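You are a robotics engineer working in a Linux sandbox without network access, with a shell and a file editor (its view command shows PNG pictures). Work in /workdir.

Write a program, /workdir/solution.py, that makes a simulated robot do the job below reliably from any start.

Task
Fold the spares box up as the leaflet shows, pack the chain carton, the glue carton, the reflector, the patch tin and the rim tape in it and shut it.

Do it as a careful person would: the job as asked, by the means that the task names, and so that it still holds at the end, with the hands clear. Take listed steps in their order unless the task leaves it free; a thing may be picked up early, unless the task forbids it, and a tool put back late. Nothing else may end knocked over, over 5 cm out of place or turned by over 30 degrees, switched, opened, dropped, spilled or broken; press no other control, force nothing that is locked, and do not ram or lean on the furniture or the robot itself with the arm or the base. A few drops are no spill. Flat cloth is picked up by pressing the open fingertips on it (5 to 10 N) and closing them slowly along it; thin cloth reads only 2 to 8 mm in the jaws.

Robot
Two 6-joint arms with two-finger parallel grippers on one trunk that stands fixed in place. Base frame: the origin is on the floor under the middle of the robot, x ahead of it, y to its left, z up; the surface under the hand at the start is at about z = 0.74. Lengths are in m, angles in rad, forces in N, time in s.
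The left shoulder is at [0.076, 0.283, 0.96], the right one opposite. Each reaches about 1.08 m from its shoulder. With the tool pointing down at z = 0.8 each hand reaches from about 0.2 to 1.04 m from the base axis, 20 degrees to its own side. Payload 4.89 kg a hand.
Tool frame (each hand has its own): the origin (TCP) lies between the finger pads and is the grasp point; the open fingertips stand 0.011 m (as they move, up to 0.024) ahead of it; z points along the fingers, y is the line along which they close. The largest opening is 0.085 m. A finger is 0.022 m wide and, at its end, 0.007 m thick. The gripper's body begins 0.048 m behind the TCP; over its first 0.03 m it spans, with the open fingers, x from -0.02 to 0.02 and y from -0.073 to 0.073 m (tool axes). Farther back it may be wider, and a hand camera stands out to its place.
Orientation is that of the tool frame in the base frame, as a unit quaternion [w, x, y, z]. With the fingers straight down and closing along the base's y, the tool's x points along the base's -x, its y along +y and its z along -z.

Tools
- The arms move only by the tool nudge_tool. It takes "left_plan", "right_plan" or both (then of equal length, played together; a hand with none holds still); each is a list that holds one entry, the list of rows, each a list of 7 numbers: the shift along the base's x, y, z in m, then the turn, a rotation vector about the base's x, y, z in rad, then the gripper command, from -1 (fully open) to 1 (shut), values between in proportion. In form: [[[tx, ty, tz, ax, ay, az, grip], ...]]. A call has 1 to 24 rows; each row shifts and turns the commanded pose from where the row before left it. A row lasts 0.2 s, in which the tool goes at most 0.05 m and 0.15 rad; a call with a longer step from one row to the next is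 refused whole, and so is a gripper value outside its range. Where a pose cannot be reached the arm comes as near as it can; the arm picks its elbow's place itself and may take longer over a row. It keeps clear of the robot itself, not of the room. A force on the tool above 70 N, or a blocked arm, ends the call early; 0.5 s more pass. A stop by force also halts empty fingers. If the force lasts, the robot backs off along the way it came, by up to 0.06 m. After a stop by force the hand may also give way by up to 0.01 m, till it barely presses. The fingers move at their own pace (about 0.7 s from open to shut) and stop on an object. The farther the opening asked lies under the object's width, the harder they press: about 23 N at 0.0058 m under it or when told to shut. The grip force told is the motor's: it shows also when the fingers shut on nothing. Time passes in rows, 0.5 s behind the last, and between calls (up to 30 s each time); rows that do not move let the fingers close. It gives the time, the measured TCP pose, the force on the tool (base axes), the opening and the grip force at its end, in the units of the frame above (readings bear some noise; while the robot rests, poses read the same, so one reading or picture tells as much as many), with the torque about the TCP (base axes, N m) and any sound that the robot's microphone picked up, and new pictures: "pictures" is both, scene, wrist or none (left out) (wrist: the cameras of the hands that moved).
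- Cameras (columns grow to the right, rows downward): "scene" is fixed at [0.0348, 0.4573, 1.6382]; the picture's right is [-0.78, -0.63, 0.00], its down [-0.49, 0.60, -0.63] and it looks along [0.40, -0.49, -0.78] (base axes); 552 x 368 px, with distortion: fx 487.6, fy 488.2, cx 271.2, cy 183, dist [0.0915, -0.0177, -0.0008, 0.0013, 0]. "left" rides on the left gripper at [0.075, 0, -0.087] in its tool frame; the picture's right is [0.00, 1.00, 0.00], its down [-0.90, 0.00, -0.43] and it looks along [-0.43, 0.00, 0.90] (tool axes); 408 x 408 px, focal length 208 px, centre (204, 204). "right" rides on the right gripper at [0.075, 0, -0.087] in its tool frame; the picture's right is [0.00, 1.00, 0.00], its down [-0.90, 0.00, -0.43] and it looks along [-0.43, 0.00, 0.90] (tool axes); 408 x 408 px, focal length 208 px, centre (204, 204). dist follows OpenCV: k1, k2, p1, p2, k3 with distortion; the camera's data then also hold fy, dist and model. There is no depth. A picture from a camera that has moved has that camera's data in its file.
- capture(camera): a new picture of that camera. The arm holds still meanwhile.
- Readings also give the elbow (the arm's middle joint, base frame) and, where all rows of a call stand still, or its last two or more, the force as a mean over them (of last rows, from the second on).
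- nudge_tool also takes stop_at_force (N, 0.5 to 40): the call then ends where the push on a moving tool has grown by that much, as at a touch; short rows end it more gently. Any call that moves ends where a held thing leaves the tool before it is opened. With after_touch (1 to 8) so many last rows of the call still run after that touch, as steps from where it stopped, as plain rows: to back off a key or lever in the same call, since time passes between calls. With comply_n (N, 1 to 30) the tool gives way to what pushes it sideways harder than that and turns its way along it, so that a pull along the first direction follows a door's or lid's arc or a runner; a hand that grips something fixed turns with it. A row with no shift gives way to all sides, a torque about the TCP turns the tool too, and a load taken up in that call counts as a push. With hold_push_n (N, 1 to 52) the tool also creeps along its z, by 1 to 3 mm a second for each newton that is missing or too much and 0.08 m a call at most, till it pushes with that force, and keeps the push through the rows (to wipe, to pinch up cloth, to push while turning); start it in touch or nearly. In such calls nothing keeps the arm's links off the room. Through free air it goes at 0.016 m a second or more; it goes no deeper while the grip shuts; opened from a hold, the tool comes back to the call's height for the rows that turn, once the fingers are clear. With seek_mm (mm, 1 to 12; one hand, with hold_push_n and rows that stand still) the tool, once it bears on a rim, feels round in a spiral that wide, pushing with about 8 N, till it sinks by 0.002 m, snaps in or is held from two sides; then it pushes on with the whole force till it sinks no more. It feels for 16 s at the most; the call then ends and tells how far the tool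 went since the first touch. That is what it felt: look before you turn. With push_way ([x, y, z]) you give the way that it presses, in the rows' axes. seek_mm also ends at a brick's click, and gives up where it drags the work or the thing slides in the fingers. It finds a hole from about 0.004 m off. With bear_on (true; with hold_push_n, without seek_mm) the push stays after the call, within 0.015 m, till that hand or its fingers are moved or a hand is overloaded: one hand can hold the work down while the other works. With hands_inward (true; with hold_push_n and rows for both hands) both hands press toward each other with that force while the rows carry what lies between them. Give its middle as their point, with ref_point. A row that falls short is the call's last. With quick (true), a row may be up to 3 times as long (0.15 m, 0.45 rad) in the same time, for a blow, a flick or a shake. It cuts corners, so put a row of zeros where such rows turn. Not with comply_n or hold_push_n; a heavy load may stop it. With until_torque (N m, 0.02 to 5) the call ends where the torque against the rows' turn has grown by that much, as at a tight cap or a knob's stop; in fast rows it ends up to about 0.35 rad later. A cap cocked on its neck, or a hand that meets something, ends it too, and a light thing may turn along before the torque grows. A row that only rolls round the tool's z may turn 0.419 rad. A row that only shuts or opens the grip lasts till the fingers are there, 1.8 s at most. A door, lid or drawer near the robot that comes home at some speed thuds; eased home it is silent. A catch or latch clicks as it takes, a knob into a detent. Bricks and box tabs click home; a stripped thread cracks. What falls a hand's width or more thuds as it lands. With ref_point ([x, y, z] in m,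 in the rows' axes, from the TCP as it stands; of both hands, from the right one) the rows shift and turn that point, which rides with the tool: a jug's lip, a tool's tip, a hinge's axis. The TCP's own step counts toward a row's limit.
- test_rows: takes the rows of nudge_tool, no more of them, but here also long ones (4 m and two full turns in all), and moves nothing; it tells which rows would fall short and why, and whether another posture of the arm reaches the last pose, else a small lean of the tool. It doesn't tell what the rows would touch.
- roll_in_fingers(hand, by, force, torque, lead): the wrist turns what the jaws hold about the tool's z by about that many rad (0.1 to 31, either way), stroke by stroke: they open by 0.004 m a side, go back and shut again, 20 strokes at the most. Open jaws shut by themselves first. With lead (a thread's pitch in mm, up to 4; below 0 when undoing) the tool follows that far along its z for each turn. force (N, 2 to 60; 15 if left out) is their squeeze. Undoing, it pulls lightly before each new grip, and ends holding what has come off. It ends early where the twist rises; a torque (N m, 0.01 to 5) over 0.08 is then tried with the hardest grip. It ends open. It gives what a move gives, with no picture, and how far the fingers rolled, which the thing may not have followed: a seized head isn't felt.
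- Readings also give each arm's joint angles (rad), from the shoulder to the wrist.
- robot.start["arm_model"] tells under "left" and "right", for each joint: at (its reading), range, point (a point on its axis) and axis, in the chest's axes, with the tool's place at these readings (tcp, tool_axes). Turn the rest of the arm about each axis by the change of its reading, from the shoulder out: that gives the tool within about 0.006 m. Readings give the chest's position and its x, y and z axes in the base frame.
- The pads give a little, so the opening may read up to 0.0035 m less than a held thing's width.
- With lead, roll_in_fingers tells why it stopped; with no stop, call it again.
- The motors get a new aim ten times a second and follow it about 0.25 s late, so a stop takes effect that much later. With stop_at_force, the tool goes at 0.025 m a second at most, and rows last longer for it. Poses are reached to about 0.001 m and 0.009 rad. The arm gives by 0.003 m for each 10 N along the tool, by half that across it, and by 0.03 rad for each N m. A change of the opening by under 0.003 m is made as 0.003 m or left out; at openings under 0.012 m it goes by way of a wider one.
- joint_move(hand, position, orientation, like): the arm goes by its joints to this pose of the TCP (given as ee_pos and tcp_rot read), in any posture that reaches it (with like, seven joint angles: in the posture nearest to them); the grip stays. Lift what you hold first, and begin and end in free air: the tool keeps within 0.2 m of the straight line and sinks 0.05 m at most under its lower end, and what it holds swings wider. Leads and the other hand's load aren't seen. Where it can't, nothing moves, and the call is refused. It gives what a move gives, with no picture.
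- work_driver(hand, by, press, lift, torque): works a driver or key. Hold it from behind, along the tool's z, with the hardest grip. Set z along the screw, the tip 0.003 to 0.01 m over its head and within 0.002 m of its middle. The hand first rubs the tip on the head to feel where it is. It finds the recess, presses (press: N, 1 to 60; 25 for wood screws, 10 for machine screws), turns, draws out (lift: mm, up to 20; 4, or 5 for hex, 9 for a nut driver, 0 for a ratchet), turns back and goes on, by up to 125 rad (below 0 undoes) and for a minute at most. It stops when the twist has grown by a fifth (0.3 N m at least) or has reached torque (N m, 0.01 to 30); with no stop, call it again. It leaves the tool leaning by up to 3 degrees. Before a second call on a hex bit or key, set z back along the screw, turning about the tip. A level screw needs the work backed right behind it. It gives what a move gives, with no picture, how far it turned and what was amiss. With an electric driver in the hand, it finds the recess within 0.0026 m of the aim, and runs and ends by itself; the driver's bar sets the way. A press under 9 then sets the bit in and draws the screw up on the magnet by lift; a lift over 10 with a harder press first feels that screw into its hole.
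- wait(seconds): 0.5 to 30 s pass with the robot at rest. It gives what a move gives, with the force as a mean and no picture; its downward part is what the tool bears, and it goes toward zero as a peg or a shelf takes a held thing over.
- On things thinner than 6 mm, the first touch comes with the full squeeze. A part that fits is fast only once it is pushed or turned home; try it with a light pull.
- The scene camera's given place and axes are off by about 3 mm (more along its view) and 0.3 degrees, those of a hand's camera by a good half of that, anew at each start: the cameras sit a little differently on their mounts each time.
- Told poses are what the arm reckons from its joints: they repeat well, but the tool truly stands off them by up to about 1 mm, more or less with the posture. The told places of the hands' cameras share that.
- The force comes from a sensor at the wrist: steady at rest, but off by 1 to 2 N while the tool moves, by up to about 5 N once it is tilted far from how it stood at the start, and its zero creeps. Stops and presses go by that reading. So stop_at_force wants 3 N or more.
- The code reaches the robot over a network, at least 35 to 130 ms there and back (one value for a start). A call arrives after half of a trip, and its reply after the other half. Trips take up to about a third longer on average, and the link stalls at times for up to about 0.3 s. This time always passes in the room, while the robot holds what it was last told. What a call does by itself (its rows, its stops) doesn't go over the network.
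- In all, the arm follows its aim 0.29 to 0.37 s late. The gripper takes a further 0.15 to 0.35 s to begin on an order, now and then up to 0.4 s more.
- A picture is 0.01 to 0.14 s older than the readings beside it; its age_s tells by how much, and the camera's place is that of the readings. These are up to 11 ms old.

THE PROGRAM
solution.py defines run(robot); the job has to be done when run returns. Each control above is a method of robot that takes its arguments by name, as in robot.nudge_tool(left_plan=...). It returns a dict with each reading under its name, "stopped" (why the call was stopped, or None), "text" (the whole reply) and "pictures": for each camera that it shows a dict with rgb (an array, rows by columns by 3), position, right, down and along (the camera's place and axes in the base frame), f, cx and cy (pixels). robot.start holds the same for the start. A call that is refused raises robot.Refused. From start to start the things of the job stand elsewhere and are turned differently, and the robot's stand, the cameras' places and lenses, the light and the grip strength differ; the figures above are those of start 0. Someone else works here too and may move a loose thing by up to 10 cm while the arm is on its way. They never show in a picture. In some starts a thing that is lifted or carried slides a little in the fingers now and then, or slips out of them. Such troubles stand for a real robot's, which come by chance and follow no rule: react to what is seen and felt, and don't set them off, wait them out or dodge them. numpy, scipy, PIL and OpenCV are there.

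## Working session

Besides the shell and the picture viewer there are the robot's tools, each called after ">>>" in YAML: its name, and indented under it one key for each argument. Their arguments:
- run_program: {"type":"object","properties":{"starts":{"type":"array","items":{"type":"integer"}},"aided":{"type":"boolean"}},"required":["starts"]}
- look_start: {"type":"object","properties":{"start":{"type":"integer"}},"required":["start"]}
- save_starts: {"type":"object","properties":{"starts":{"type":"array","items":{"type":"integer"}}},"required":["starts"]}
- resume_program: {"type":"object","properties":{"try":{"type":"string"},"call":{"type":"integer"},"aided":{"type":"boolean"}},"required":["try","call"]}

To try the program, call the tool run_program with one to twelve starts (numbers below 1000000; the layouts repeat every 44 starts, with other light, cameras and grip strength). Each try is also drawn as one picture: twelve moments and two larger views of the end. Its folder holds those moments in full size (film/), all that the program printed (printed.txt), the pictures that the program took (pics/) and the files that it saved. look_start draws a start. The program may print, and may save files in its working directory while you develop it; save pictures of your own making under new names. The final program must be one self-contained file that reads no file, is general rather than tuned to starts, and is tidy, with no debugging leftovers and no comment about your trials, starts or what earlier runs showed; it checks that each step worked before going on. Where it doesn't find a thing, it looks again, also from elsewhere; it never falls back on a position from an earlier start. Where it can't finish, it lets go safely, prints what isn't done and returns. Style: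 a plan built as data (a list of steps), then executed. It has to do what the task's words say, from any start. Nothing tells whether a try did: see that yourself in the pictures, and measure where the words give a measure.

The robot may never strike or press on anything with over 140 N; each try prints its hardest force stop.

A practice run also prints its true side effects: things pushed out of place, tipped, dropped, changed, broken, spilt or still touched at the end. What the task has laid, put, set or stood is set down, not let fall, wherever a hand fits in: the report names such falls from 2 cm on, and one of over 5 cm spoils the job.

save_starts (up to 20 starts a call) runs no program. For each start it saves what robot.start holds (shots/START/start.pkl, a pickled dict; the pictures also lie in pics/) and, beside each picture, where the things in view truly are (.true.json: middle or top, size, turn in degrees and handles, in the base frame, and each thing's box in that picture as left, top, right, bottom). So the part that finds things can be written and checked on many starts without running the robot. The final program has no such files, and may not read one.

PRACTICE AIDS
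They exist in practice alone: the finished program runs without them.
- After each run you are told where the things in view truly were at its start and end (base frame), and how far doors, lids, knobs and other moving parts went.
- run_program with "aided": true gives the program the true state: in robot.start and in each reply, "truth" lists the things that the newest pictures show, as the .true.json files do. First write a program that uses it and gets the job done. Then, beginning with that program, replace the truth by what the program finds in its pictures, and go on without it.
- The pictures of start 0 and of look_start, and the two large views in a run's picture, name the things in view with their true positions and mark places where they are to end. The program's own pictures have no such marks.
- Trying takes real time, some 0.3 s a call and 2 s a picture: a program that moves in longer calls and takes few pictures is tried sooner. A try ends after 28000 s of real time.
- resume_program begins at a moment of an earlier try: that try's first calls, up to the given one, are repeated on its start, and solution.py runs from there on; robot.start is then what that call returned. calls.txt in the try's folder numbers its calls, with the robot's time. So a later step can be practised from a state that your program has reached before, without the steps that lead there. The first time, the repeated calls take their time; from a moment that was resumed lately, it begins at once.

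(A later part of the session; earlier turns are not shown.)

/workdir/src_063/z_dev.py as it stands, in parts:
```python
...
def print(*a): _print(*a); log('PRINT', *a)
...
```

>>> run_program:
  starts: [537,554,558,568,569,571,530,531,548,547,555,563]
  aided: false

```text
start 537: the program ran to its end; ended at 1417 s after 603 calls; force stops 0; side effects: none; picture: runs/064_start537/film.png
truly, at the start (base frame, m): spares box middle [0.425, -0.044, 0.741], turned 175.0 degrees; chain carton middle [0.591, 0.396, 0.76], turned 23.0 degrees; spares box inside top [0.425, -0.045, 0.743], turned 175.0 degrees; glue carton middle [0.618, 0.331, 0.759], turned 16.0 degrees; reflector middle [0.596, 0.255, 0.758], turned 25.0 degrees; patch tin middle [0.684, 0.267, 0.758], turned 30.0 degrees; rim tape middle [0.633, 0.186, 0.757], turned 20.0 degrees; spares box left side middle [0.553, -0.055, 0.741], turned to 0.0 degrees (shut 90.0, open 0.0); spares box left back ear middle [0.542, -0.172, 0.741], turned to 0.0 degrees (shut 90.0, open 0.0); spares box left front ear middle [0.564, 0.062, 0.741], turned to -0.0 degrees (shut 90.0, open 0.0); box leaflet middle [0.799, -0.179, 0.873], turned -90.0 degrees; spares box back wall middle [0.415, -0.161, 0.741], turned to -0.0 degrees (shut 90.0, open 0.0); spares box front wall middle [0.436, 0.074, 0.741], turned to -0.0 degrees (shut 90.0, open 0.0); spares board middle [0.628, 0.29, 0.744], turned 20.0 degrees; spares box wall top middle [0.439, 0.104, 0.741], turned to -0.0 degrees (shut 90.0, open 0.0); spares box inner wall middle [0.442, 0.133, 0.741], turned to -0.0 degrees (shut 90.0, open 0.0)
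truly, at the end (base frame, m): spares box middle [0.425, 0.003, 0.741], turned 178.0 degrees; chain carton middle [0.385, 0.029, 0.754], turned 87.0 degrees; spares box inside top [0.425, 0.001, 0.743], turned 178.0 degrees; glue carton middle [0.466, -0.01, 0.753], turned -3.0 degrees; reflector middle [0.47, 0.043, 0.752], turned 87.0 degrees; patch tin middle [0.383, -0.047, 0.752], turned 117.0 degrees; rim tape middle [0.46, -0.052, 0.751], turned -159.0 degrees
truly, parts that move: spares box left side turns from 90 (shut) to 0 (open) degrees: 0 at the start, 0 to 156.9 on the way, 89.6 at the end; spares box left back ear turns from 90 (shut) to 0 (open) degrees: 0 at the start, -65.5 to 164.6 on the way, 90 at the end; spares box left front ear turns from 90 (shut) to 0 (open) degrees: -0 at the start, -65.5 to 161.9 on the way, 89.6 at the end; spares box back wall turns from 90 (shut) to 0 (open) degrees: -0 at the start, -0.2 to 87.8 on the way, 87.8 at the end; spares box front wall turns from 90 (shut) to 0 (open) degrees: -0 at the start, -0.1 to 90.5 on the way, 89.5 at the end; spares box wall top turns from 90 (shut) to 0 (open) degrees: -0 at the start, -0.3 to 85.7 on the way, 84.9 at the end; spares box inner wall turns from 90 (shut) to 0 (open) degrees: -0 at the start, -0 to 129.3 on the way, 94.3 at the end; spares box lid flap turns from 90 (shut) to 0 (open) degrees: 0 at the start, -0.6 to 121.5 on the way, 85.8 at the end
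Trying again, as the patch tin is not between the fingers.
The box is folded, packed and shut.

start 554: the program ran to its end; ended at 1283 s after 566 calls; force stops 0; side effects: none; picture: runs/064_start554/film.png
truly, at the start (base frame, m): spares box middle [0.458, -0.136, 0.741], turned -174.0 degrees; chain carton middle [0.686, 0.212, 0.76], turned -95.0 degrees; spares box inside top [0.458, -0.138, 0.743], turned -174.0 degrees; glue carton middle [0.617, 0.217, 0.759], turned -102.0 degrees; reflector middle [0.56, 0.272, 0.758], turned -93.0 degrees; patch tin middle [0.53, 0.188, 0.758], turned -88.0 degrees; rim tape middle [0.481, 0.271, 0.757], turned -98.0 degrees; box leaflet middle [0.732, -0.11, 0.873], turned -85.0 degrees; spares box left side middle [0.585, -0.122, 0.741], turned to 0.0 degrees (shut 90.0, open 0.0); spares box left front ear middle [0.572, -0.006, 0.741], turned to -0.0 degrees (shut 90.0, open 0.0); spares box front wall middle [0.445, -0.019, 0.741], turned to -0.0 degrees (shut 90.0, open 0.0); spares box wall top middle [0.442, 0.011, 0.741], turned to -0.0 degrees (shut 90.0, open 0.0); spares box left back ear middle [0.598, -0.239, 0.741], turned to 0.0 degrees (shut 90.0, open 0.0); spares box inner wall middle [0.438, 0.04, 0.741], turned to -0.0 degrees (shut 90.0, open 0.0); spares board middle [0.576, 0.227, 0.744], turned -98.0 degrees; spares box back wall middle [0.47, -0.254, 0.741], turned to -0.0 degrees (shut 90.0, open 0.0)
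truly, at the end (base frame, m): spares box middle [0.457, -0.026, 0.741], turned 172.0 degrees; chain carton middle [0.422, 0.004, 0.754], turned 82.0 degrees; spares box inside top [0.456, -0.028, 0.743], turned 172.0 degrees; glue carton middle [0.498, -0.042, 0.753], turned -9.0 degrees; reflector middle [0.504, 0.009, 0.752], turned 82.0 degrees; patch tin middle [0.412, -0.071, 0.752], turned 90.0 degrees; rim tape middle [0.488, -0.083, 0.751], turned 93.0 degrees
truly, parts that move: spares box left side turns from 90 (shut) to 0 (open) degrees: 0 at the start, 0 to 156.7 on the way, 89.6 at the end; spares box left front ear turns from 90 (shut) to 0 (open) degrees: -0 at the start, -64.8 to 163.5 on the way, 89.6 at the end; spares box front wall turns from 90 (shut) to 0 (open) degrees: -0 at the start, -0.1 to 90.6 on the way, 89.5 at the end; spares box wall top turns from 90 (shut) to 0 (open) degrees: -0 at the start, -0.3 to 87 on the way, 86.2 at the end; spares box left back ear turns from 90 (shut) to 0 (open) degrees: 0 at the start, -64.8 to 164.7 on the way, 90 at the end; spares box inner wall turns from 90 (shut) to 0 (open) degrees: -0 at the start, -0 to 124.2 on the way, 93 at the end; spares box back wall turns from 90 (shut) to 0 (open) degrees: -0 at the start, -0.2 to 89.5 on the way, 87.9 at the end; spares box right side turns from 90 (shut) to 0 (open) degrees: 0 at the start, 0 to 158.3 on the way, 89.6 at the end
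The box is folded, packed and shut.

start 558: the program ran to its end; ended at 1268 s after 547 calls; force stops 0; side effects: none; picture: runs/064_start558/film.png
truly, at the start (base frame, m): spares box middle [0.458, 0.007, 0.741], turned 171.0 degrees; chain carton middle [0.753, 0.317, 0.76], turned -89.0 degrees; spares box inside top [0.457, 0.005, 0.743], turned 171.0 degrees; glue carton middle [0.683, 0.315, 0.759], turned -96.0 degrees; reflector middle [0.62, 0.363, 0.758], turned -87.0 degrees; patch tin middle [0.599, 0.277, 0.758], turned -82.0 degrees; rim tape middle [0.542, 0.354, 0.757], turned -92.0 degrees; box leaflet middle [0.761, -0.074, 0.873], turned -94.0 degrees; spares box left side middle [0.584, -0.014, 0.741], turned to 0.0 degrees (shut 90.0, open 0.0); spares box left back ear middle [0.565, -0.13, 0.741], turned to 0.0 degrees (shut 90.0, open 0.0); spares box left front ear middle [0.603, 0.102, 0.741], turned to -0.0 degrees (shut 90.0, open 0.0); spares box back wall middle [0.438, -0.11, 0.741], turned to -0.0 degrees (shut 90.0, open 0.0); spares box front wall middle [0.477, 0.124, 0.741], turned to -0.0 degrees (shut 90.0, open 0.0); spares box wall top middle [0.481, 0.153, 0.741], turned to -0.0 degrees (shut 90.0, open 0.0); spares box inner wall middle [0.486, 0.182, 0.741], turned to 0.0 degrees (shut 90.0, open 0.0); spares board middle [0.641, 0.32, 0.744], turned -92.0 degrees
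truly, at the end (base frame, m): spares box middle [0.456, 0.009, 0.741], turned 171.0 degrees; chain carton middle [0.422, 0.042, 0.754], turned -99.0 degrees; spares box inside top [0.456, 0.007, 0.743], turned 171.0 degrees; glue carton middle [0.497, -0.006, 0.753], turned 171.0 degrees; reflector middle [0.506, 0.045, 0.752], turned -99.0 degrees; patch tin middle [0.412, -0.035, 0.752], turned -100.0 degrees; rim tape middle [0.486, -0.048, 0.751], turned -98.0 degrees
truly, parts that move: spares box left side turns from 90 (shut) to 0 (open) degrees: 0 at the start, 0 to 157.7 on the way, 89.6 at the end; spares box left back ear turns from 90 (shut) to 0 (open) degrees: 0 at the start, -68 to 164 on the way, 90.2 at the end; spares box left front ear turns from 90 (shut) to 0 (open) degrees: -0 at the start, -68.1 to 163.6 on the way, 89.6 at the end; spares box back wall turns from 90 (shut) to 0 (open) degrees: -0 at the start, -0.3 to 89.6 on the way, 87.8 at the end; spares box front wall turns from 90 (shut) to 0 (open) degrees: -0 at the start, -0.2 to 90.5 on the way, 89.5 at the end; spares box wall top turns from 90 (shut) to 0 (open) degrees: -0 at the start, -0.1 to 86.7 on the way, 85.9 at the end; spares box inner wall turns from 90 (shut) to 0 (open) degrees: 0 at the start, 0 to 133.4 on the way, 93.3 at the end; spares box right front ear turns from 90 (shut) to 0 (open) degrees: -0 at the start, -69.3 to 165.3 on the way, 89.6 at the end
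The box is folded, packed and shut.

start 568: the program ran to its end; ended at 1319 s after 565 calls; force stops 0; side effects: none; picture: runs/064_start568/film.png
truly, at the start (base frame, m): spares box middle [0.566, -0.248, 0.741], turned 177.0 degrees; chain carton middle [0.616, 0.261, 0.76], turned -15.0 degrees; spares box inside top [0.566, -0.249, 0.743], turned 177.0 degrees; glue carton middle [0.599, 0.193, 0.759], turned -22.0 degrees; reflector middle [0.535, 0.146, 0.758], turned -13.0 degrees; patch tin middle [0.613, 0.103, 0.758], turned -8.0 degrees; rim tape middle [0.523, 0.068, 0.757], turned -18.0 degrees; box leaflet middle [0.841, -0.271, 0.873], turned -93.0 degrees; spares box left side middle [0.694, -0.255, 0.741], turned to 0.0 degrees (shut 90.0, open 0.0); spares box back wall middle [0.559, -0.366, 0.741], turned to -0.0 degrees (shut 90.0, open 0.0); spares box left back ear middle [0.687, -0.373, 0.741], turned to 0.0 degrees (shut 90.0, open 0.0); spares board middle [0.582, 0.154, 0.744], turned -18.0 degrees; spares box front wall middle [0.573, -0.13, 0.741], turned to -0.0 degrees (shut 90.0, open 0.0); spares box left front ear middle [0.701, -0.138, 0.741], turned to -0.0 degrees (shut 90.0, open 0.0); spares box right side middle [0.439, -0.24, 0.741], turned to 0.0 degrees (shut 90.0, open 0.0); spares box wall top middle [0.575, -0.1, 0.741], turned to -0.0 degrees (shut 90.0, open 0.0)
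truly, at the end (base frame, m): spares box middle [0.534, -0.247, 0.741], turned 177.0 degrees; spares box inside top [0.534, -0.249, 0.743], turned 177.0 degrees; spares box right back ear middle [0.458, -0.332, 0.768], turned to 89.5 degrees (shut 90.0, open 0.0); spares box back wall middle [0.53, -0.34, 0.768], turned to 87.7 degrees (shut 90.0, open 0.0)
truly, parts that move: spares box left side turns from 90 (shut) to 0 (open) degrees: 0 at the start, 0 to 157.7 on the way, 89.7 at the end; spares box back wall turns from 90 (shut) to 0 (open) degrees: -0 at the start, -0.1 to 89.1 on the way, 87.7 at the end; spares box left back ear turns from 90 (shut) to 0 (open) degrees: 0 at the start, -68 to 164.3 on the way, 89.7 at the end; spares box front wall turns from 90 (shut) to 0 (open) degrees: -0 at the start, -0.1 to 90.6 on the way, 89.5 at the end; spares box left front ear turns from 90 (shut) to 0 (open) degrees: -0 at the start, -68.1 to 160.5 on the way, 89.6 at the end; spares box right side turns from 90 (shut) to 0 (open) degrees: 0 at the start, 0 to 155.8 on the way, 89.7 at the end; spares box wall top turns from 90 (shut) to 0 (open) degrees: -0 at the start, -0.2 to 86.6 on the way, 85.9 at the end; spares box right lid wing turns from 90 (shut) to 0 (open) degrees: 0 at the start, 0 to 156.3 on the way, 89 at the end
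The box is folded, packed and shut.

start 569: the program ran to its end; ended at 1298 s after 571 calls; force stops 0; side effects: none; picture: runs/064_start569/film.png
truly, at the start (base frame, m): spares box middle [0.507, -0.269, 0.741], turned -179.0 degrees; chain carton middle [0.646, 0.182, 0.76], turned -58.0 degrees; spares box inside top [0.507, -0.271, 0.743], turned -179.0 degrees; glue carton middle [0.587, 0.144, 0.759], turned -65.0 degrees; reflector middle [0.509, 0.154, 0.758], turned -56.0 degrees; patch tin middle [0.535, 0.069, 0.758], turned -51.0 degrees; rim tape middle [0.446, 0.106, 0.757], turned -61.0 degrees; box leaflet middle [0.796, -0.271, 0.873], turned -80.0 degrees; spares box left back ear middle [0.637, -0.385, 0.741], turned to 0.0 degrees (shut 90.0, open 0.0); spares box left side middle [0.636, -0.267, 0.741], turned to 0.0 degrees (shut 90.0, open 0.0); spares box left lid wing middle [0.629, -0.502, 0.741], turned to 0.0 degrees (shut 90.0, open 0.0); spares box back wall middle [0.509, -0.387, 0.741], turned to -0.0 degrees (shut 90.0, open 0.0); spares board middle [0.548, 0.128, 0.744], turned -61.0 degrees; spares box lid middle [0.511, -0.5, 0.741], turned to 0.0 degrees (shut 90.0, open 0.0); spares box left front ear middle [0.634, -0.15, 0.741], turned to -0.0 degrees (shut 90.0, open 0.0); spares box right back ear middle [0.381, -0.389, 0.741], turned to 0.0 degrees (shut 90.0, open 0.0)
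truly, at the end (base frame, m): spares box middle [0.504, -0.27, 0.741], turned -178.0 degrees; spares box inside top [0.504, -0.271, 0.743], turned -178.0 degrees; patch tin middle [0.466, -0.324, 0.752], turned -85.0 degrees; spares box right back ear middle [0.435, -0.36, 0.768], turned to 89.8 degrees (shut 90.0, open 0.0); spares box back wall middle [0.507, -0.362, 0.768], turned to 87.8 degrees (shut 90.0, open 0.0); spares box right lid wing middle [0.407, -0.277, 0.77], turned to 89.8 degrees (shut 90.0, open 0.0)
truly, parts that move: spares box left back ear turns from 90 (shut) to 0 (open) degrees: 0 at the start, -66.6 to 162.7 on the way, 89.8 at the end; spares box left side turns from 90 (shut) to 0 (open) degrees: 0 at the start, 0 to 157.3 on the way, 89.7 at the end; spares box left lid wing turns from 90 (shut) to 0 (open) degrees: 0 at the start, 0 to 157.1 on the way, 90.6 at the end; spares box back wall turns from 90 (shut) to 0 (open) degrees: -0 at the start, -0.2 to 89.3 on the way, 87.8 at the end; spares box lid turns from 90 (shut) to 0 (open) degrees: 0 at the start, -0.1 to 94.3 on the way, 94.3 at the end; spares box left front ear turns from 90 (shut) to 0 (open) degrees: -0 at the start, -66.6 to 162.2 on the way, 89.6 at the end; spares box right back ear turns from 90 (shut) to 0 (open) degrees: 0 at the start, -68 to 164.4 on the way, 89.8 at the end; spares box front wall turns from 90 (shut) to 0 (open) degrees: -0 at the start, -0.1 to 90.6 on the way, 89.5 at the end
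The box is folded, packed and shut.

start 571: the program ran to its end; ended at 1320 s after 580 calls; force stops 1, the hardest at 70 N; side effects: none; picture: runs/064_start571/film.png
truly, at the start (base frame, m): spares box middle [0.431, -0.101, 0.741], turned 165.0 degrees; chain carton middle [0.581, 0.376, 0.76], turned -46.0 degrees; spares box inside top [0.43, -0.103, 0.743], turned 165.0 degrees; glue carton middle [0.531, 0.327, 0.759], turned -53.0 degrees; reflector middle [0.452, 0.319, 0.758], turned -44.0 degrees; patch tin middle [0.496, 0.242, 0.758], turned -39.0 degrees; rim tape middle [0.401, 0.259, 0.757], turned -49.0 degrees; spares box left front ear middle [0.584, -0.02, 0.741], turned to -0.0 degrees (shut 90.0, open 0.0); spares box wall top middle [0.468, 0.042, 0.741], turned to -0.0 degrees (shut 90.0, open 0.0); spares box front wall middle [0.461, 0.013, 0.741], turned to -0.0 degrees (shut 90.0, open 0.0); spares box inner wall middle [0.475, 0.07, 0.741], turned to -0.0 degrees (shut 90.0, open 0.0); box leaflet middle [0.75, -0.128, 0.873], turned -92.0 degrees; spares box left side middle [0.555, -0.134, 0.741], turned to 0.0 degrees (shut 90.0, open 0.0); inner tube box middle [0.74, 0.65, 0.692], turned -97.0 degrees; spares board middle [0.496, 0.302, 0.744], turned -49.0 degrees; spares box right front ear middle [0.336, 0.044, 0.741], turned to -0.0 degrees (shut 90.0, open 0.0)
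truly, at the end (base frame, m): spares box middle [0.461, -0.037, 0.741], turned 167.0 degrees; chain carton middle [0.43, -0.002, 0.754], turned -103.0 degrees; spares box inside top [0.461, -0.039, 0.743], turned 167.0 degrees; glue carton middle [0.502, -0.055, 0.753], turned 167.0 degrees; reflector middle [0.513, -0.005, 0.752], turned -103.0 degrees; patch tin middle [0.414, -0.08, 0.752], turned -90.0 degrees; rim tape middle [0.488, -0.096, 0.751], turned -115.0 degrees; spares board middle [0.496, 0.302, 0.744], turned -49.0 degrees
truly, parts that move: spares box left front ear turns from 90 (shut) to 0 (open) degrees: -0 at the start, -68.1 to 164.2 on the way, 89.6 at the end; spares box wall top turns from 90 (shut) to 0 (open) degrees: -0 at the start, -0 to 87.1 on the way, 86.3 at the end; spares box front wall turns from 90 (shut) to 0 (open) degrees: -0 at the start, -0.1 to 90.6 on the way, 89.5 at the end; spares box inner wall turns from 90 (shut) to 0 (open) degrees: -0 at the start, -0 to 126.3 on the way, 92.9 at the end; spares box left side turns from 90 (shut) to 0 (open) degrees: 0 at the start, 0 to 157.7 on the way, 89.7 at the end; spares box right front ear turns from 90 (shut) to 0 (open) degrees: -0 at the start, -70.8 to 162.7 on the way, 89.6 at the end; spares box lid flap turns from 90 (shut) to 0 (open) degrees: 0 at the start, -0.5 to 121 on the way, 85.4 at the end; spares box lid turns from 90 (shut) to 0 (open) degrees: 0 at the start, -0.1 to 94.4 on the way, 94.4 at the end
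Trying again, as the right hand was stopped: stopped in row 3 (right hand): the force on the tool passed its limit at 70 N (the readings are from after the stop); the commanded pose is now the measured one.
The box is folded, packed and shut.

start 530: the program ran to its end; ended at 1309 s after 558 calls; force stops 0; side effects: none; picture: runs/064_start530/film.png
truly, at the start (base frame, m): spares box middle [0.529, -0.238, 0.741], turned 149.0 degrees; chain carton middle [0.683, 0.068, 0.76], turned -175.0 degrees; spares box inside top [0.528, -0.239, 0.743], turned 149.0 degrees; glue carton middle [0.677, 0.137, 0.759], turned 178.0 degrees; reflector middle [0.72, 0.203, 0.758], turned -173.0 degrees; patch tin middle [0.633, 0.218, 0.758], turned -168.0 degrees; rim tape middle [0.705, 0.281, 0.757], turned -178.0 degrees; spares box front wall middle [0.59, -0.136, 0.741], turned to -0.0 degrees (shut 90.0, open 0.0); spares box wall top middle [0.605, -0.11, 0.741], turned to -0.0 degrees (shut 90.0, open 0.0); spares box right side middle [0.419, -0.172, 0.741], turned to 0.0 degrees (shut 90.0, open 0.0); spares box right front ear middle [0.479, -0.071, 0.741], turned to -0.0 degrees (shut 90.0, open 0.0); spares box inner wall middle [0.62, -0.085, 0.741], turned to -0.0 degrees (shut 90.0, open 0.0); spares box left side middle [0.64, -0.303, 0.741], turned to 0.0 degrees (shut 90.0, open 0.0); spares box back wall middle [0.469, -0.339, 0.741], turned to -0.0 degrees (shut 90.0, open 0.0); spares box left front ear middle [0.699, -0.202, 0.741], turned to -0.0 degrees (shut 90.0, open 0.0); spares box right back ear middle [0.359, -0.273, 0.741], turned to 0.0 degrees (shut 90.0, open 0.0)
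truly, at the end (base frame, m): spares box middle [0.561, -0.172, 0.741], turned 151.0 degrees; chain carton middle [0.54, -0.13, 0.754], turned 61.0 degrees; spares box inside top [0.56, -0.174, 0.743], turned 151.0 degrees; glue carton middle [0.595, -0.202, 0.753], turned -29.0 degrees; reflector middle [0.619, -0.157, 0.752], turned -119.0 degrees; patch tin middle [0.503, -0.2, 0.752], turned 70.0 degrees; rim tape middle [0.57, -0.238, 0.751], turned 31.0 degrees
truly, parts that move: spares box front wall turns from 90 (shut) to 0 (open) degrees: -0 at the start, -0.2 to 90.6 on the way, 89.5 at the end; spares box wall top turns from 90 (shut) to 0 (open) degrees: -0 at the start, -0.1 to 87.9 on the way, 87.1 at the end; spares box right side turns from 90 (shut) to 0 (open) degrees: 0 at the start, 0 to 157.8 on the way, 89.7 at the end; spares box right front ear turns from 90 (shut) to 0 (open) degrees: -0 at the start, -68.3 to 163.4 on the way, 89.6 at the end; spares box inner wall turns from 90 (shut) to 0 (open) degrees: -0 at the start, -0 to 124.9 on the way, 92.1 at the end; spares box left side turns from 90 (shut) to 0 (open) degrees: 0 at the start, 0 to 156.4 on the way, 89.7 at the end; spares box back wall turns from 90 (shut) to 0 (open) degrees: -0 at the start, -0.3 to 88.5 on the way, 87.8 at the end; spares box left front ear turns from 90 (shut) to 0 (open) degrees: -0 at the start, -63.9 to 164.1 on the way, 89.6 at the end
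The box is folded, packed and shut.

start 531: the program ran to its end; ended at 1351 s after 598 calls; force stops 0; side effects: none; picture: runs/064_start531/film.png
truly, at the start (base frame, m): spares box middle [0.521, -0.223, 0.741], turned 149.0 degrees; chain carton middle [0.544, 0.261, 0.76], turned 80.0 degrees; spares box inside top [0.52, -0.224, 0.743], turned 149.0 degrees; glue carton middle [0.613, 0.249, 0.759], turned 73.0 degrees; reflector middle [0.665, 0.189, 0.758], turned 82.0 degrees; patch tin middle [0.702, 0.27, 0.758], turned 87.0 degrees; rim tape middle [0.743, 0.183, 0.757], turned 77.0 degrees; spares box front wall middle [0.581, -0.121, 0.741], turned to -0.0 degrees (shut 90.0, open 0.0); spares box wall top middle [0.597, -0.096, 0.741], turned to -0.0 degrees (shut 90.0, open 0.0); spares box inner wall middle [0.612, -0.07, 0.741], turned to -0.0 degrees (shut 90.0, open 0.0); box leaflet middle [0.821, -0.198, 0.873], turned -90.0 degrees; spares box left front ear middle [0.691, -0.187, 0.741], turned to -0.0 degrees (shut 90.0, open 0.0); spares box left side middle [0.631, -0.289, 0.741], turned to 0.0 degrees (shut 90.0, open 0.0); spares box right front ear middle [0.471, -0.056, 0.741], turned to -0.0 degrees (shut 90.0, open 0.0); spares board middle [0.653, 0.235, 0.744], turned 77.0 degrees; spares box right side middle [0.411, -0.157, 0.741], turned to 0.0 degrees (shut 90.0, open 0.0)
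truly, at the end (base frame, m): spares box middle [0.567, -0.192, 0.741], turned 151.0 degrees; chain carton middle [0.546, -0.152, 0.754], turned -119.0 degrees; glue carton middle [0.601, -0.22, 0.753], turned 151.0 degrees; reflector middle [0.626, -0.176, 0.752], turned -119.0 degrees; patch tin middle [0.509, -0.22, 0.752], turned -109.0 degrees; rim tape middle [0.578, -0.255, 0.751], turned -125.0 degrees
truly, parts that move: spares box front wall turns from 90 (shut) to 0 (open) degrees: -0 at the start, -0.1 to 90.5 on the way, 89.5 at the end; spares box wall top turns from 90 (shut) to 0 (open) degrees: -0 at the start, -0.1 to 87.7 on the way, 86.9 at the end; spares box inner wall turns from 90 (shut) to 0 (open) degrees: -0 at the start, -0 to 128.6 on the way, 92.3 at the end; spares box left front ear turns from 90 (shut) to 0 (open) degrees: -0 at the start, -64.8 to 166 on the way, 89.6 at the end; spares box left side turns from 90 (shut) to 0 (open) degrees: 0 at the start, 0 to 156.7 on the way, 89.6 at the end; spares box right front ear turns from 90 (shut) to 0 (open) degrees: -0 at the start, -68.8 to 164.3 on the way, 89.6 at the end; spares box right side turns from 90 (shut) to 0 (open) degrees: 0 at the start, 0 to 157.9 on the way, 89.6 at the end; spares box lid flap turns from 90 (shut) to 0 (open) degrees: 0 at the start, 0 to 123.1 on the way, 85.6 at the end
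Trying again, as the reflector is not between the fingers.
The box is folded, packed and shut.

start 548: the program ran to its end; ended at 1373 s after 599 calls; force stops 0; side effects: none; picture: runs/064_start548/film.png
truly, at the start (base frame, m): spares box middle [0.446, -0.214, 0.741], turned 156.0 degrees; chain carton middle [0.384, 0.079, 0.76], turned 146.0 degrees; spares box inside top [0.445, -0.215, 0.743], turned 156.0 degrees; glue carton middle [0.423, 0.137, 0.759], turned 139.0 degrees; reflector middle [0.498, 0.161, 0.758], turned 148.0 degrees; patch tin middle [0.439, 0.227, 0.758], turned 153.0 degrees; rim tape middle [0.535, 0.23, 0.757], turned 143.0 degrees; box leaflet middle [0.79, -0.249, 0.873], turned -80.0 degrees; spares box left side middle [0.563, -0.267, 0.741], turned to -0.0 degrees (shut 90.0, open 0.0); spares box left front ear middle [0.611, -0.159, 0.741], turned to -0.0 degrees (shut 90.0, open 0.0); spares box left back ear middle [0.514, -0.374, 0.741], turned to 0.0 degrees (shut 90.0, open 0.0); spares box front wall middle [0.495, -0.106, 0.741], turned to -0.0 degrees (shut 90.0, open 0.0); spares box wall top middle [0.507, -0.079, 0.741], turned to -0.0 degrees (shut 90.0, open 0.0); spares box inner wall middle [0.519, -0.052, 0.741], turned to -0.0 degrees (shut 90.0, open 0.0); inner tube box middle [0.79, 0.5, 0.692], turned -97.0 degrees; spares board middle [0.451, 0.168, 0.744], turned 143.0 degrees
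truly, at the end (base frame, m): spares box middle [0.491, -0.182, 0.741], turned -174.0 degrees; chain carton middle [0.449, -0.16, 0.754], turned 96.0 degrees; spares box inside top [0.491, -0.184, 0.743], turned -174.0 degrees; glue carton middle [0.533, -0.186, 0.753], turned -174.0 degrees; reflector middle [0.528, -0.135, 0.752], turned 97.0 degrees; spares board middle [0.451, 0.168, 0.744], turned 143.0 degrees
truly, parts that move: spares box left side turns from 90 (shut) to 0 (open) degrees: -0 at the start, -0 to 157.7 on the way, 89.7 at the end; spares box left front ear turns from 90 (shut) to 0 (open) degrees: -0 at the start, -68.2 to 164.6 on the way, 89.6 at the end; spares box left back ear turns from 90 (shut) to 0 (open) degrees: 0 at the start, -68.1 to 164.8 on the way, 89.7 at the end; spares box front wall turns from 90 (shut) to 0 (open) degrees: -0 at the start, -0.1 to 90.5 on the way, 89.5 at the end; spares box wall top turns from 90 (shut) to 0 (open) degrees: -0 at the start, -0.1 to 86.5 on the way, 85.8 at the end; spares box inner wall turns from 90 (shut) to 0 (open) degrees: -0 at the start, -0 to 125.7 on the way, 93.5 at the end; spares box lid flap turns from 90 (shut) to 0 (open) degrees: 0 at the start, 0 to 124.1 on the way, 85.4 at the end; spares box lid turns from 90 (shut) to 0 (open) degrees: 0 at the start, -0.2 to 94.4 on the way, 94.4 at the end
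Trying again, as the fingers do not get round the glue carton.
The box is folded, packed and shut.

start 547: the program ran to its end; ended at 1540 s after 643 calls; force stops 0; side effects: none; picture: runs/064_start547/film.png
truly, at the start (base frame, m): spares box middle [0.791, -0.238, 0.741], turned -153.0 degrees; chain carton middle [0.498, 0.22, 0.76], turned 26.0 degrees; spares box inside top [0.792, -0.239, 0.743], turned -153.0 degrees; glue carton middle [0.529, 0.157, 0.759], turned 19.0 degrees; reflector middle [0.512, 0.081, 0.758], turned 28.0 degrees; patch tin middle [0.599, 0.098, 0.758], turned 33.0 degrees; rim tape middle [0.554, 0.014, 0.757], turned 23.0 degrees; spares board middle [0.542, 0.117, 0.744], turned 23.0 degrees; spares box right side middle [0.678, -0.297, 0.741], turned to -0.0 degrees (shut 90.0, open 0.0); spares box right front ear middle [0.624, -0.192, 0.741], turned to -0.0 degrees (shut 90.0, open 0.0); spares box right back ear middle [0.732, -0.401, 0.741], turned to 0.0 degrees (shut 90.0, open 0.0); spares box front wall middle [0.737, -0.133, 0.741], turned to -0.0 degrees (shut 90.0, open 0.0); spares box wall top middle [0.723, -0.106, 0.741], turned to -0.0 degrees (shut 90.0, open 0.0); spares box inner wall middle [0.709, -0.08, 0.741], turned to -0.0 degrees (shut 90.0, open 0.0); spares box back wall middle [0.846, -0.343, 0.741], turned to -0.0 degrees (shut 90.0, open 0.0); spares box right lid wing middle [0.795, -0.5, 0.741], turned to 0.0 degrees (shut 90.0, open 0.0)
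truly, at the end (base frame, m): spares box middle [0.649, -0.117, 0.741], turned -154.0 degrees; spares box inside top [0.65, -0.118, 0.743], turned -154.0 degrees; patch tin middle [0.638, -0.181, 0.752], turned -89.0 degrees; rim tape middle [0.707, -0.148, 0.751], turned -120.0 degrees; inner tube box middle [0.488, 0.559, 0.692], turned -52.0 degrees
truly, parts that move: spares box right side turns from 90 (shut) to 0 (open) degrees: -0 at the start, -0 to 157.8 on the way, 89.9 at the end; spares box right front ear turns from 90 (shut) to 0 (open) degrees: -0 at the start, -68.3 to 161.8 on the way, 89.6 at the end; spares box right back ear turns from 90 (shut) to 0 (open) degrees: 0 at the start, -68.2 to 162.8 on the way, 89.5 at the end; spares box front wall turns from 90 (shut) to 0 (open) degrees: -0 at the start, -0.1 to 90.6 on the way, 89.5 at the end; spares box wall top turns from 90 (shut) to 0 (open) degrees: -0 at the start, -0.2 to 84.6 on the way, 83.8 at the end; spares box inner wall turns from 90 (shut) to 0 (open) degrees: -0 at the start, -0 to 126.3 on the way, 95.4 at the end; spares box back wall turns from 90 (shut) to 0 (open) degrees: -0 at the start, -0.2 to 88.1 on the way, 87.8 at the end; spares box right lid wing turns from 90 (shut) to 0 (open) degrees: 0 at the start, -0.4 to 155.7 on the way, 90 at the end
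The box is folded, packed and shut.

start 555: the program ran to its end; ended at 1466 s after 639 calls; force stops 0; side effects: none; picture: runs/064_start555/film.png
truly, at the start (base frame, m): spares box middle [0.389, -0.268, 0.741], turned 164.0 degrees; chain carton middle [0.476, 0.019, 0.76], turned -142.0 degrees; spares box inside top [0.388, -0.27, 0.743], turned 164.0 degrees; glue carton middle [0.433, 0.074, 0.759], turned -149.0 degrees; reflector middle [0.434, 0.153, 0.758], turned -140.0 degrees; patch tin middle [0.352, 0.119, 0.758], turned -135.0 degrees; rim tape middle [0.38, 0.211, 0.757], turned -145.0 degrees; box leaflet middle [0.689, -0.258, 0.873], turned -91.0 degrees; spares board middle [0.412, 0.111, 0.744], turned -145.0 degrees; spares box left side middle [0.512, -0.304, 0.741], turned to 0.0 degrees (shut 90.0, open 0.0); spares box left back ear middle [0.479, -0.416, 0.741], turned to 0.0 degrees (shut 90.0, open 0.0); spares box left front ear middle [0.545, -0.191, 0.741], turned to -0.0 degrees (shut 90.0, open 0.0); spares box inner wall middle [0.438, -0.097, 0.741], turned to -0.0 degrees (shut 90.0, open 0.0); spares box wall top middle [0.43, -0.126, 0.741], turned to -0.0 degrees (shut 90.0, open 0.0); inner tube box middle [0.69, 0.45, 0.692], turned -97.0 degrees; spares box left lid wing middle [0.437, -0.526, 0.741], turned to 0.0 degrees (shut 90.0, open 0.0)
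truly, at the end (base frame, m): spares box middle [0.441, -0.365, 0.741], turned -171.0 degrees; spares box inside top [0.441, -0.367, 0.743], turned -171.0 degrees; spares box right back ear middle [0.384, -0.464, 0.768], turned to 89.5 degrees (shut 90.0, open 0.0); spares box back wall middle [0.456, -0.456, 0.768], turned to 87.7 degrees (shut 90.0, open 0.0); spares box right lid wing middle [0.346, -0.385, 0.771], turned to 89.7 degrees (shut 90.0, open 0.0); spares box right side middle [0.341, -0.381, 0.768], turned to 89.6 degrees (shut 90.0, open 0.0); spares box lid middle [0.442, -0.372, 0.791], turned to 94.3 degrees (shut 90.0, open 0.0); spares box left back ear middle [0.526, -0.441, 0.768], turned to 89.5 degrees (shut 90.0, open 0.0); spares box wall top middle [0.427, -0.278, 0.795], turned to 85.3 degrees (shut 90.0, open 0.0); spares box right front ear middle [0.356, -0.289, 0.768], turned to 89.6 degrees (shut 90.0, open 0.0); spares box left lid wing middle [0.537, -0.354, 0.771], turned to 90.3 degrees (shut 90.0, open 0.0); spares box lid flap middle [0.428, -0.286, 0.766], turned to 85.5 degrees (shut 90.0, open 0.0); spares box left side middle [0.541, -0.349, 0.768], turned to 89.9 degrees (shut 90.0, open 0.0); spares box inner wall middle [0.428, -0.281, 0.769], turned to 93.9 degrees (shut 90.0, open 0.0)
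truly, parts that move: spares box left side turns from 90 (shut) to 0 (open) degrees: 0 at the start, 0 to 156.4 on the way, 89.9 at the end; spares box left back ear turns from 90 (shut) to 0 (open) degrees: 0 at the start, -63.9 to 163.9 on the way, 89.5 at the end; spares box left front ear turns from 90 (shut) to 0 (open) degrees: -0 at the start, -63.9 to 163.9 on the way, 89.6 at the end; spares box inner wall turns from 90 (shut) to 0 (open) degrees: -0 at the start, -0 to 129.2 on the way, 93.9 at the end; spares box wall top turns from 90 (shut) to 0 (open) degrees: -0 at the start, -0.2 to 86.1 on the way, 85.3 at the end; spares box left lid wing turns from 90 (shut) to 0 (open) degrees: 0 at the start, 0 to 155.9 on the way, 90.3 at the end; spares box lid flap turns from 90 (shut) to 0 (open) degrees: 0 at the start, 0 to 124.2 on the way, 85.5 at the end; spares box lid turns from 90 (shut) to 0 (open) degrees: 0 at the start, -0.1 to 94.3 on the way, 94.3 at the end
Trying again, as the fingers do not get round the patch tin.
The box is folded, packed and shut.

start 563: the program ran to its end; ended at 1395 s after 596 calls; force stops 0; side effects: none; picture: runs/064_start563/film.png
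truly, at the start (base frame, m): spares box middle [0.727, -0.173, 0.741], turned -134.0 degrees; chain carton middle [0.493, 0.027, 0.76], turned 134.0 degrees; spares box inside top [0.729, -0.174, 0.743], turned -134.0 degrees; glue carton middle [0.543, 0.076, 0.759], turned 127.0 degrees; reflector middle [0.622, 0.084, 0.758], turned 136.0 degrees; patch tin middle [0.578, 0.161, 0.758], turned 141.0 degrees; rim tape middle [0.673, 0.144, 0.757], turned 131.0 degrees; spares box right front ear middle [0.554, -0.184, 0.741], turned to -0.0 degrees (shut 90.0, open 0.0); spares box right side middle [0.639, -0.265, 0.741], turned to 0.0 degrees (shut 90.0, open 0.0); spares box front wall middle [0.642, -0.091, 0.741], turned to -0.0 degrees (shut 90.0, open 0.0); spares box wall top middle [0.62, -0.071, 0.741], turned to -0.0 degrees (shut 90.0, open 0.0); spares box right back ear middle [0.724, -0.346, 0.741], turned to 0.0 degrees (shut 90.0, open 0.0); spares box inner wall middle [0.599, -0.05, 0.741], turned to -0.0 degrees (shut 90.0, open 0.0); spares board middle [0.578, 0.101, 0.744], turned 131.0 degrees; spares box back wall middle [0.813, -0.254, 0.741], turned to -0.0 degrees (shut 90.0, open 0.0); spares box left front ear middle [0.73, 0.001, 0.741], turned to -0.0 degrees (shut 90.0, open 0.0)
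truly, at the end (base frame, m): spares box middle [0.674, -0.126, 0.741], turned -157.0 degrees; spares box inside top [0.675, -0.127, 0.743], turned -157.0 degrees; reflector middle [0.696, -0.071, 0.752], turned -66.0 degrees; inner tube box middle [0.488, 0.559, 0.692], turned -52.0 degrees
truly, parts that move: spares box right front ear turns from 90 (shut) to 0 (open) degrees: -0 at the start, -66.1 to 162.4 on the way, 89.6 at the end; spares box right side turns from 90 (shut) to 0 (open) degrees: 0 at the start, 0 to 157.1 on the way, 89.7 at the end; spares box front wall turns from 90 (shut) to 0 (open) degrees: -0 at the start, -0.4 to 90.5 on the way, 89.5 at the end; spares box wall top turns from 90 (shut) to 0 (open) degrees: -0 at the start, -0.4 to 82.9 on the way, 82.1 at the end; spares box right back ear turns from 90 (shut) to 0 (open) degrees: 0 at the start, -66.1 to 163 on the way, 89.5 at the end; spares box inner wall turns from 90 (shut) to 0 (open) degrees: -0 at the start, -0 to 125.3 on the way, 97.1 at the end; spares box back wall turns from 90 (shut) to 0 (open) degrees: -0 at the start, -0.1 to 88.8 on the way, 87.7 at the end; spares box left front ear turns from 90 (shut) to 0 (open) degrees: -0 at the start, -58.9 to 164.2 on the way, 89.6 at the end
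Trying again, as the glue carton is not between the fingers.
The box is folded, packed and shut.
```

```bash
cd /workdir; cp solution.py final_v2.py; cp -r src src_064; ls runs/064_start571 runs/064_start571/film | head -40; grep -n -i "limit\|stopped" runs/064_start571/calls.txt | grep -v "push on\|touch" | cut -c1-260 | head; head -c 600 runs/064_start571/calls.txt
```

```text
runs/064_start571:
calls.txt
film
film.png
pics
printed.txt
solution.py

runs/064_start571/film:
00_0s.png
01_49s.png
02_96s.png
03_153s.png
04_226s.png
05_326s.png
06_407s.png
07_567s.png
08_780s.png
09_966s.png
10_1131s.png
11_1320s.png
1 5.3 s nudge_tool
2 8.5 s nudge_tool
3 8.6 s capture
4 8.8 s capture
5 12.7 s nudge_tool
6 12.8 s capture
7 16.6 s nudge_tool
8 19.7 s nudge_tool
9 19.8 s capture
10 23.0 s nudge_tool
11 33.2 s nudge_tool
12 34.1 s nudge_tool
13 34.2 s capture
14 39.7 s nudge_tool
15 42.0 s nudge_tool
16 42.9 s nudge_tool
17 43.0 s capture
18 48.5 s nudge_tool
19 50.6 s nudge_tool
20 56.3 s nudge_tool
21 57.5 s nudge_tool
22 58.4 s nudge_tool
23 58.5 s capture
24 64.0 s nudge_tool
25 66.4 s nudge_tool
26 67.3 s nudge_tool
27 67.4 s capture
28 71.5 s nudge_tool
29 72.4 s nudge_tool
30 72.5 s capture
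31 76.5 s 
```

View /workdir/runs/064_start571/film.png

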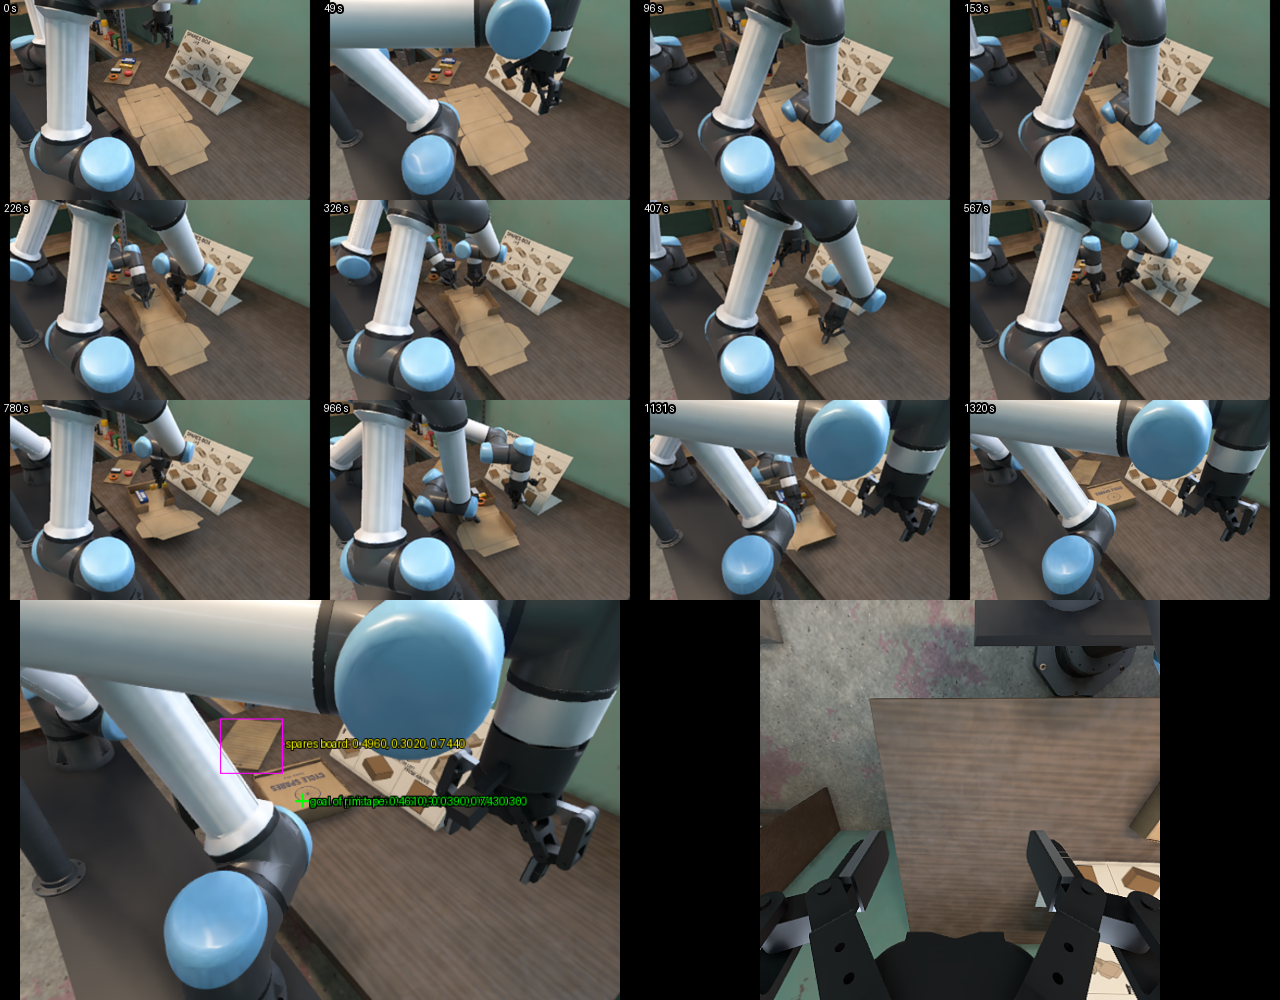

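```bash
cd /workdir; python3 - <<'P'
from PIL import Image, ImageDraw
ids=[537,554,558,568,569,571,530,531,548,547,555,563]
W,H=400,267
out=Image.new('RGB',(4*W,3*H))
for k,i in enumerate(ids):
    import glob
    f=sorted(glob.glob(f'runs/064_start{i}/pics/*.png'))[-1]
    im=Image.open(f).convert('RGB'); im.thumbnail((W,H)); d=ImageDraw.Draw(im); d.text((4,4),f'{i} {f.split("/")[-1]}',fill=(255,255,0))
    out.paste(im,((k%4)*W,(k//4)*H))
out.save('tmp/end064.png')
def seq(f):
    L=[l.split() for l in open(f)]; t=[float(l[1]) for l in L]
    return ' '.join(f"{l[0]}{l[3][0]}{t[i]-(t[i-1] if i else 0):.0f}" if int(l[0])%10==0 else f"{l[3][0]}{t[i]-(t[i-1] if i else 0):.0f}" for i,l in enumerate(L))
print(seq('runs/064_start571/calls.txt'))
P
ls runs/064_start571/pics | grep png | tr '\n' ' '
```

```text
n5 n3 c0 c0 n4 c0 n4 n3 c0 10n3 n10 n1 c0 n6 n2 n1 c0 n6 n2 20n6 n1 n1 c0 n6 n2 n1 c0 n4 n1 30c0 n4 n6 n2 n1 n4 n1 c0 n1 n5 40w1 n2 n2 c0 n2 n2 n1 n4 n1 w1 50n1 n1 n1 n5 w1 n3 n2 n5 n4 w9 60n4 n2 n4 n1 c0 n4 n2 n5 n2 n6 70n1 n4 n1 c0 n1 n6 w1 n2 n2 c0 80n2 n4 n1 n4 n2 w1 n2 n1 n1 n1 90n1 n5 w1 n3 n2 n5 n4 w9 n4 n2 100n4 n1 c0 n2 n4 n1 n5 n4 w2 n5 110n2 n2 n1 c0 n4 n2 n5 n6 n1 n1 120n5 n1 c0 n1 n5 w1 n2 n2 c0 n2 130n3 n1 n6 n4 w2 n5 n2 n3 n1 c0 140n5 n2 n6 n1 n4 n1 n5 n1 c0 n1 150n5 w1 n2 n2 c0 n2 n5 n1 n6 n4 160w2 n5 n2 n3 n1 c0 n2 n5 n1 n5 170n4 w2 n5 n2 n3 n1 c0 n5 n2 n4 180n4 n1 n5 n1 c0 n1 n5 w1 n2 n2 190c0 n2 n3 n1 n4 n1 w1 n2 n1 n1 200n1 n1 n5 w1 n2 n2 n6 n2 n5 n1 210w2 n4 n2 n3 n1 c0 n4 n1 n1 n3 220n2 n1 n3 n1 n1 n2 n2 w1 n2 n4 230n1 n3 n1 w1 n2 n1 w1 n2 n1 w1 240n1 w1 n2 n2 n6 n2 n5 n6 n1 c0 250n6 n1 n1 n2 n2 w1 n3 n1 w1 n2 260n5 n1 c0 n5 n4 n1 n4 n1 c0 n1 270n5 w1 n2 n2 c0 n2 n4 n2 n4 n1 280w1 n1 n1 n1 n5 w1 n5 n4 n2 n5 290n2 n2 n2 w1 n6 n2 w3 n6 n2 n2 300w1 n1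 n2 n3 n1 c0 n4 n2 n4 n1 310c0 n1 n3 n2 w1 n2 n4 n1 c0 n1 320n3 n4 n1 w1 n2 n1 n6 n1 n6 n2 330n1 c0 n1 n3 n1 w1 n2 n5 n1 c0 340n1 n3 n4 n1 w1 n2 n2 n6 n1 c0 350n1 n3 n2 w1 n2 n4 n1 c0 n1 n3 360n4 n1 w1 n2 n2 n3 n1 c0 n1 n3 370n1 w1 n2 n4 n1 c0 n1 n3 n4 n2 380w1 n2 n2 n4 n1 c0 n1 n3 n2 w1 390n2 n4 n1 c0 n1 n3 n4 n2 w1 n2 400n2 n5 n6 n1 n1 n6 n1 n1 c0 n1 410n5 w1 n2 n2 c0 n2 n3 n2 n5 n1 420w1 n2 n1 n1 n1 n1 n5 w1 n3 n2 430n5 n4 w5 n4 n2 n3 n1 c0 n6 n1 440n2 n6 n1 n6 n1 n5 n1 c0 n1 n5 450w1 n2 n2 c0 n2 n2 n2 n4 n1 w1 460n1 n2 n4 n3 n6 n5 n1 c0 n5 n6 470n1 n1 n6 n1 n1 c0 n1 n5 w1 n2 480n2 c0 n2 n4 n1 n4 n1 w1 n2 n1 490n1 n1 n1 n5 w1 n3 n2 n5 n2 w5 500n3 n2 n3 n1 c0 n4 n3 n6 n1 n6 510n1 n4 n2 c0 n1 n6 w1 n2 n2 c0 520n2 n2 n5 n4 w5 n4 n2 n2 n1 c0 530n4 n3 n6 n5 n1 c0 n4 n1 n2 n1 540w1 n5 w3 n4 n1 w1 n2 n2 n3 n1 550c0 n2 n4 n1 n2 n1 c0 n6 n2 n2 560n3 n5 n5 n6 n2 n1 n2 n2 n2 n1 570n4 w6 n2 n2 n4 n2 n6 n1 n1 c0 580n4
000_left.png 000_right.png 000_scene.png 004_left.png 005_right.png 008_right.png 012_left.png 017_right.png 022_right.png 030_left.png 035_left.png 039_left.png 048_left.png 055_left.png 082_left.png 093_right.png 100_right.png 127_right.png 140_right.png 150_right.png 157_right.png 169_right.png 180_left.png 186_left.png 199_left.png 211_left.png 220_left.png 226_left.png 253_left.png 289_left.png 303_left.png 310_right.png 316_right.png 349_right.png 354_left.png 362_left.png 376_right.png 385_right.png 395_right.png 403_right.png 414_right.png 422_right.png 432_right.png 441_right.png 456_left.png 463_left.png 487_left.png 497_right.png 503_right.png 518_right.png 526_right.png 533_right.png 556_right.png 566_right.png 572_right.png 583_right.png 589_right.png 604_right.png 610_right.png 634_right.png 
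```

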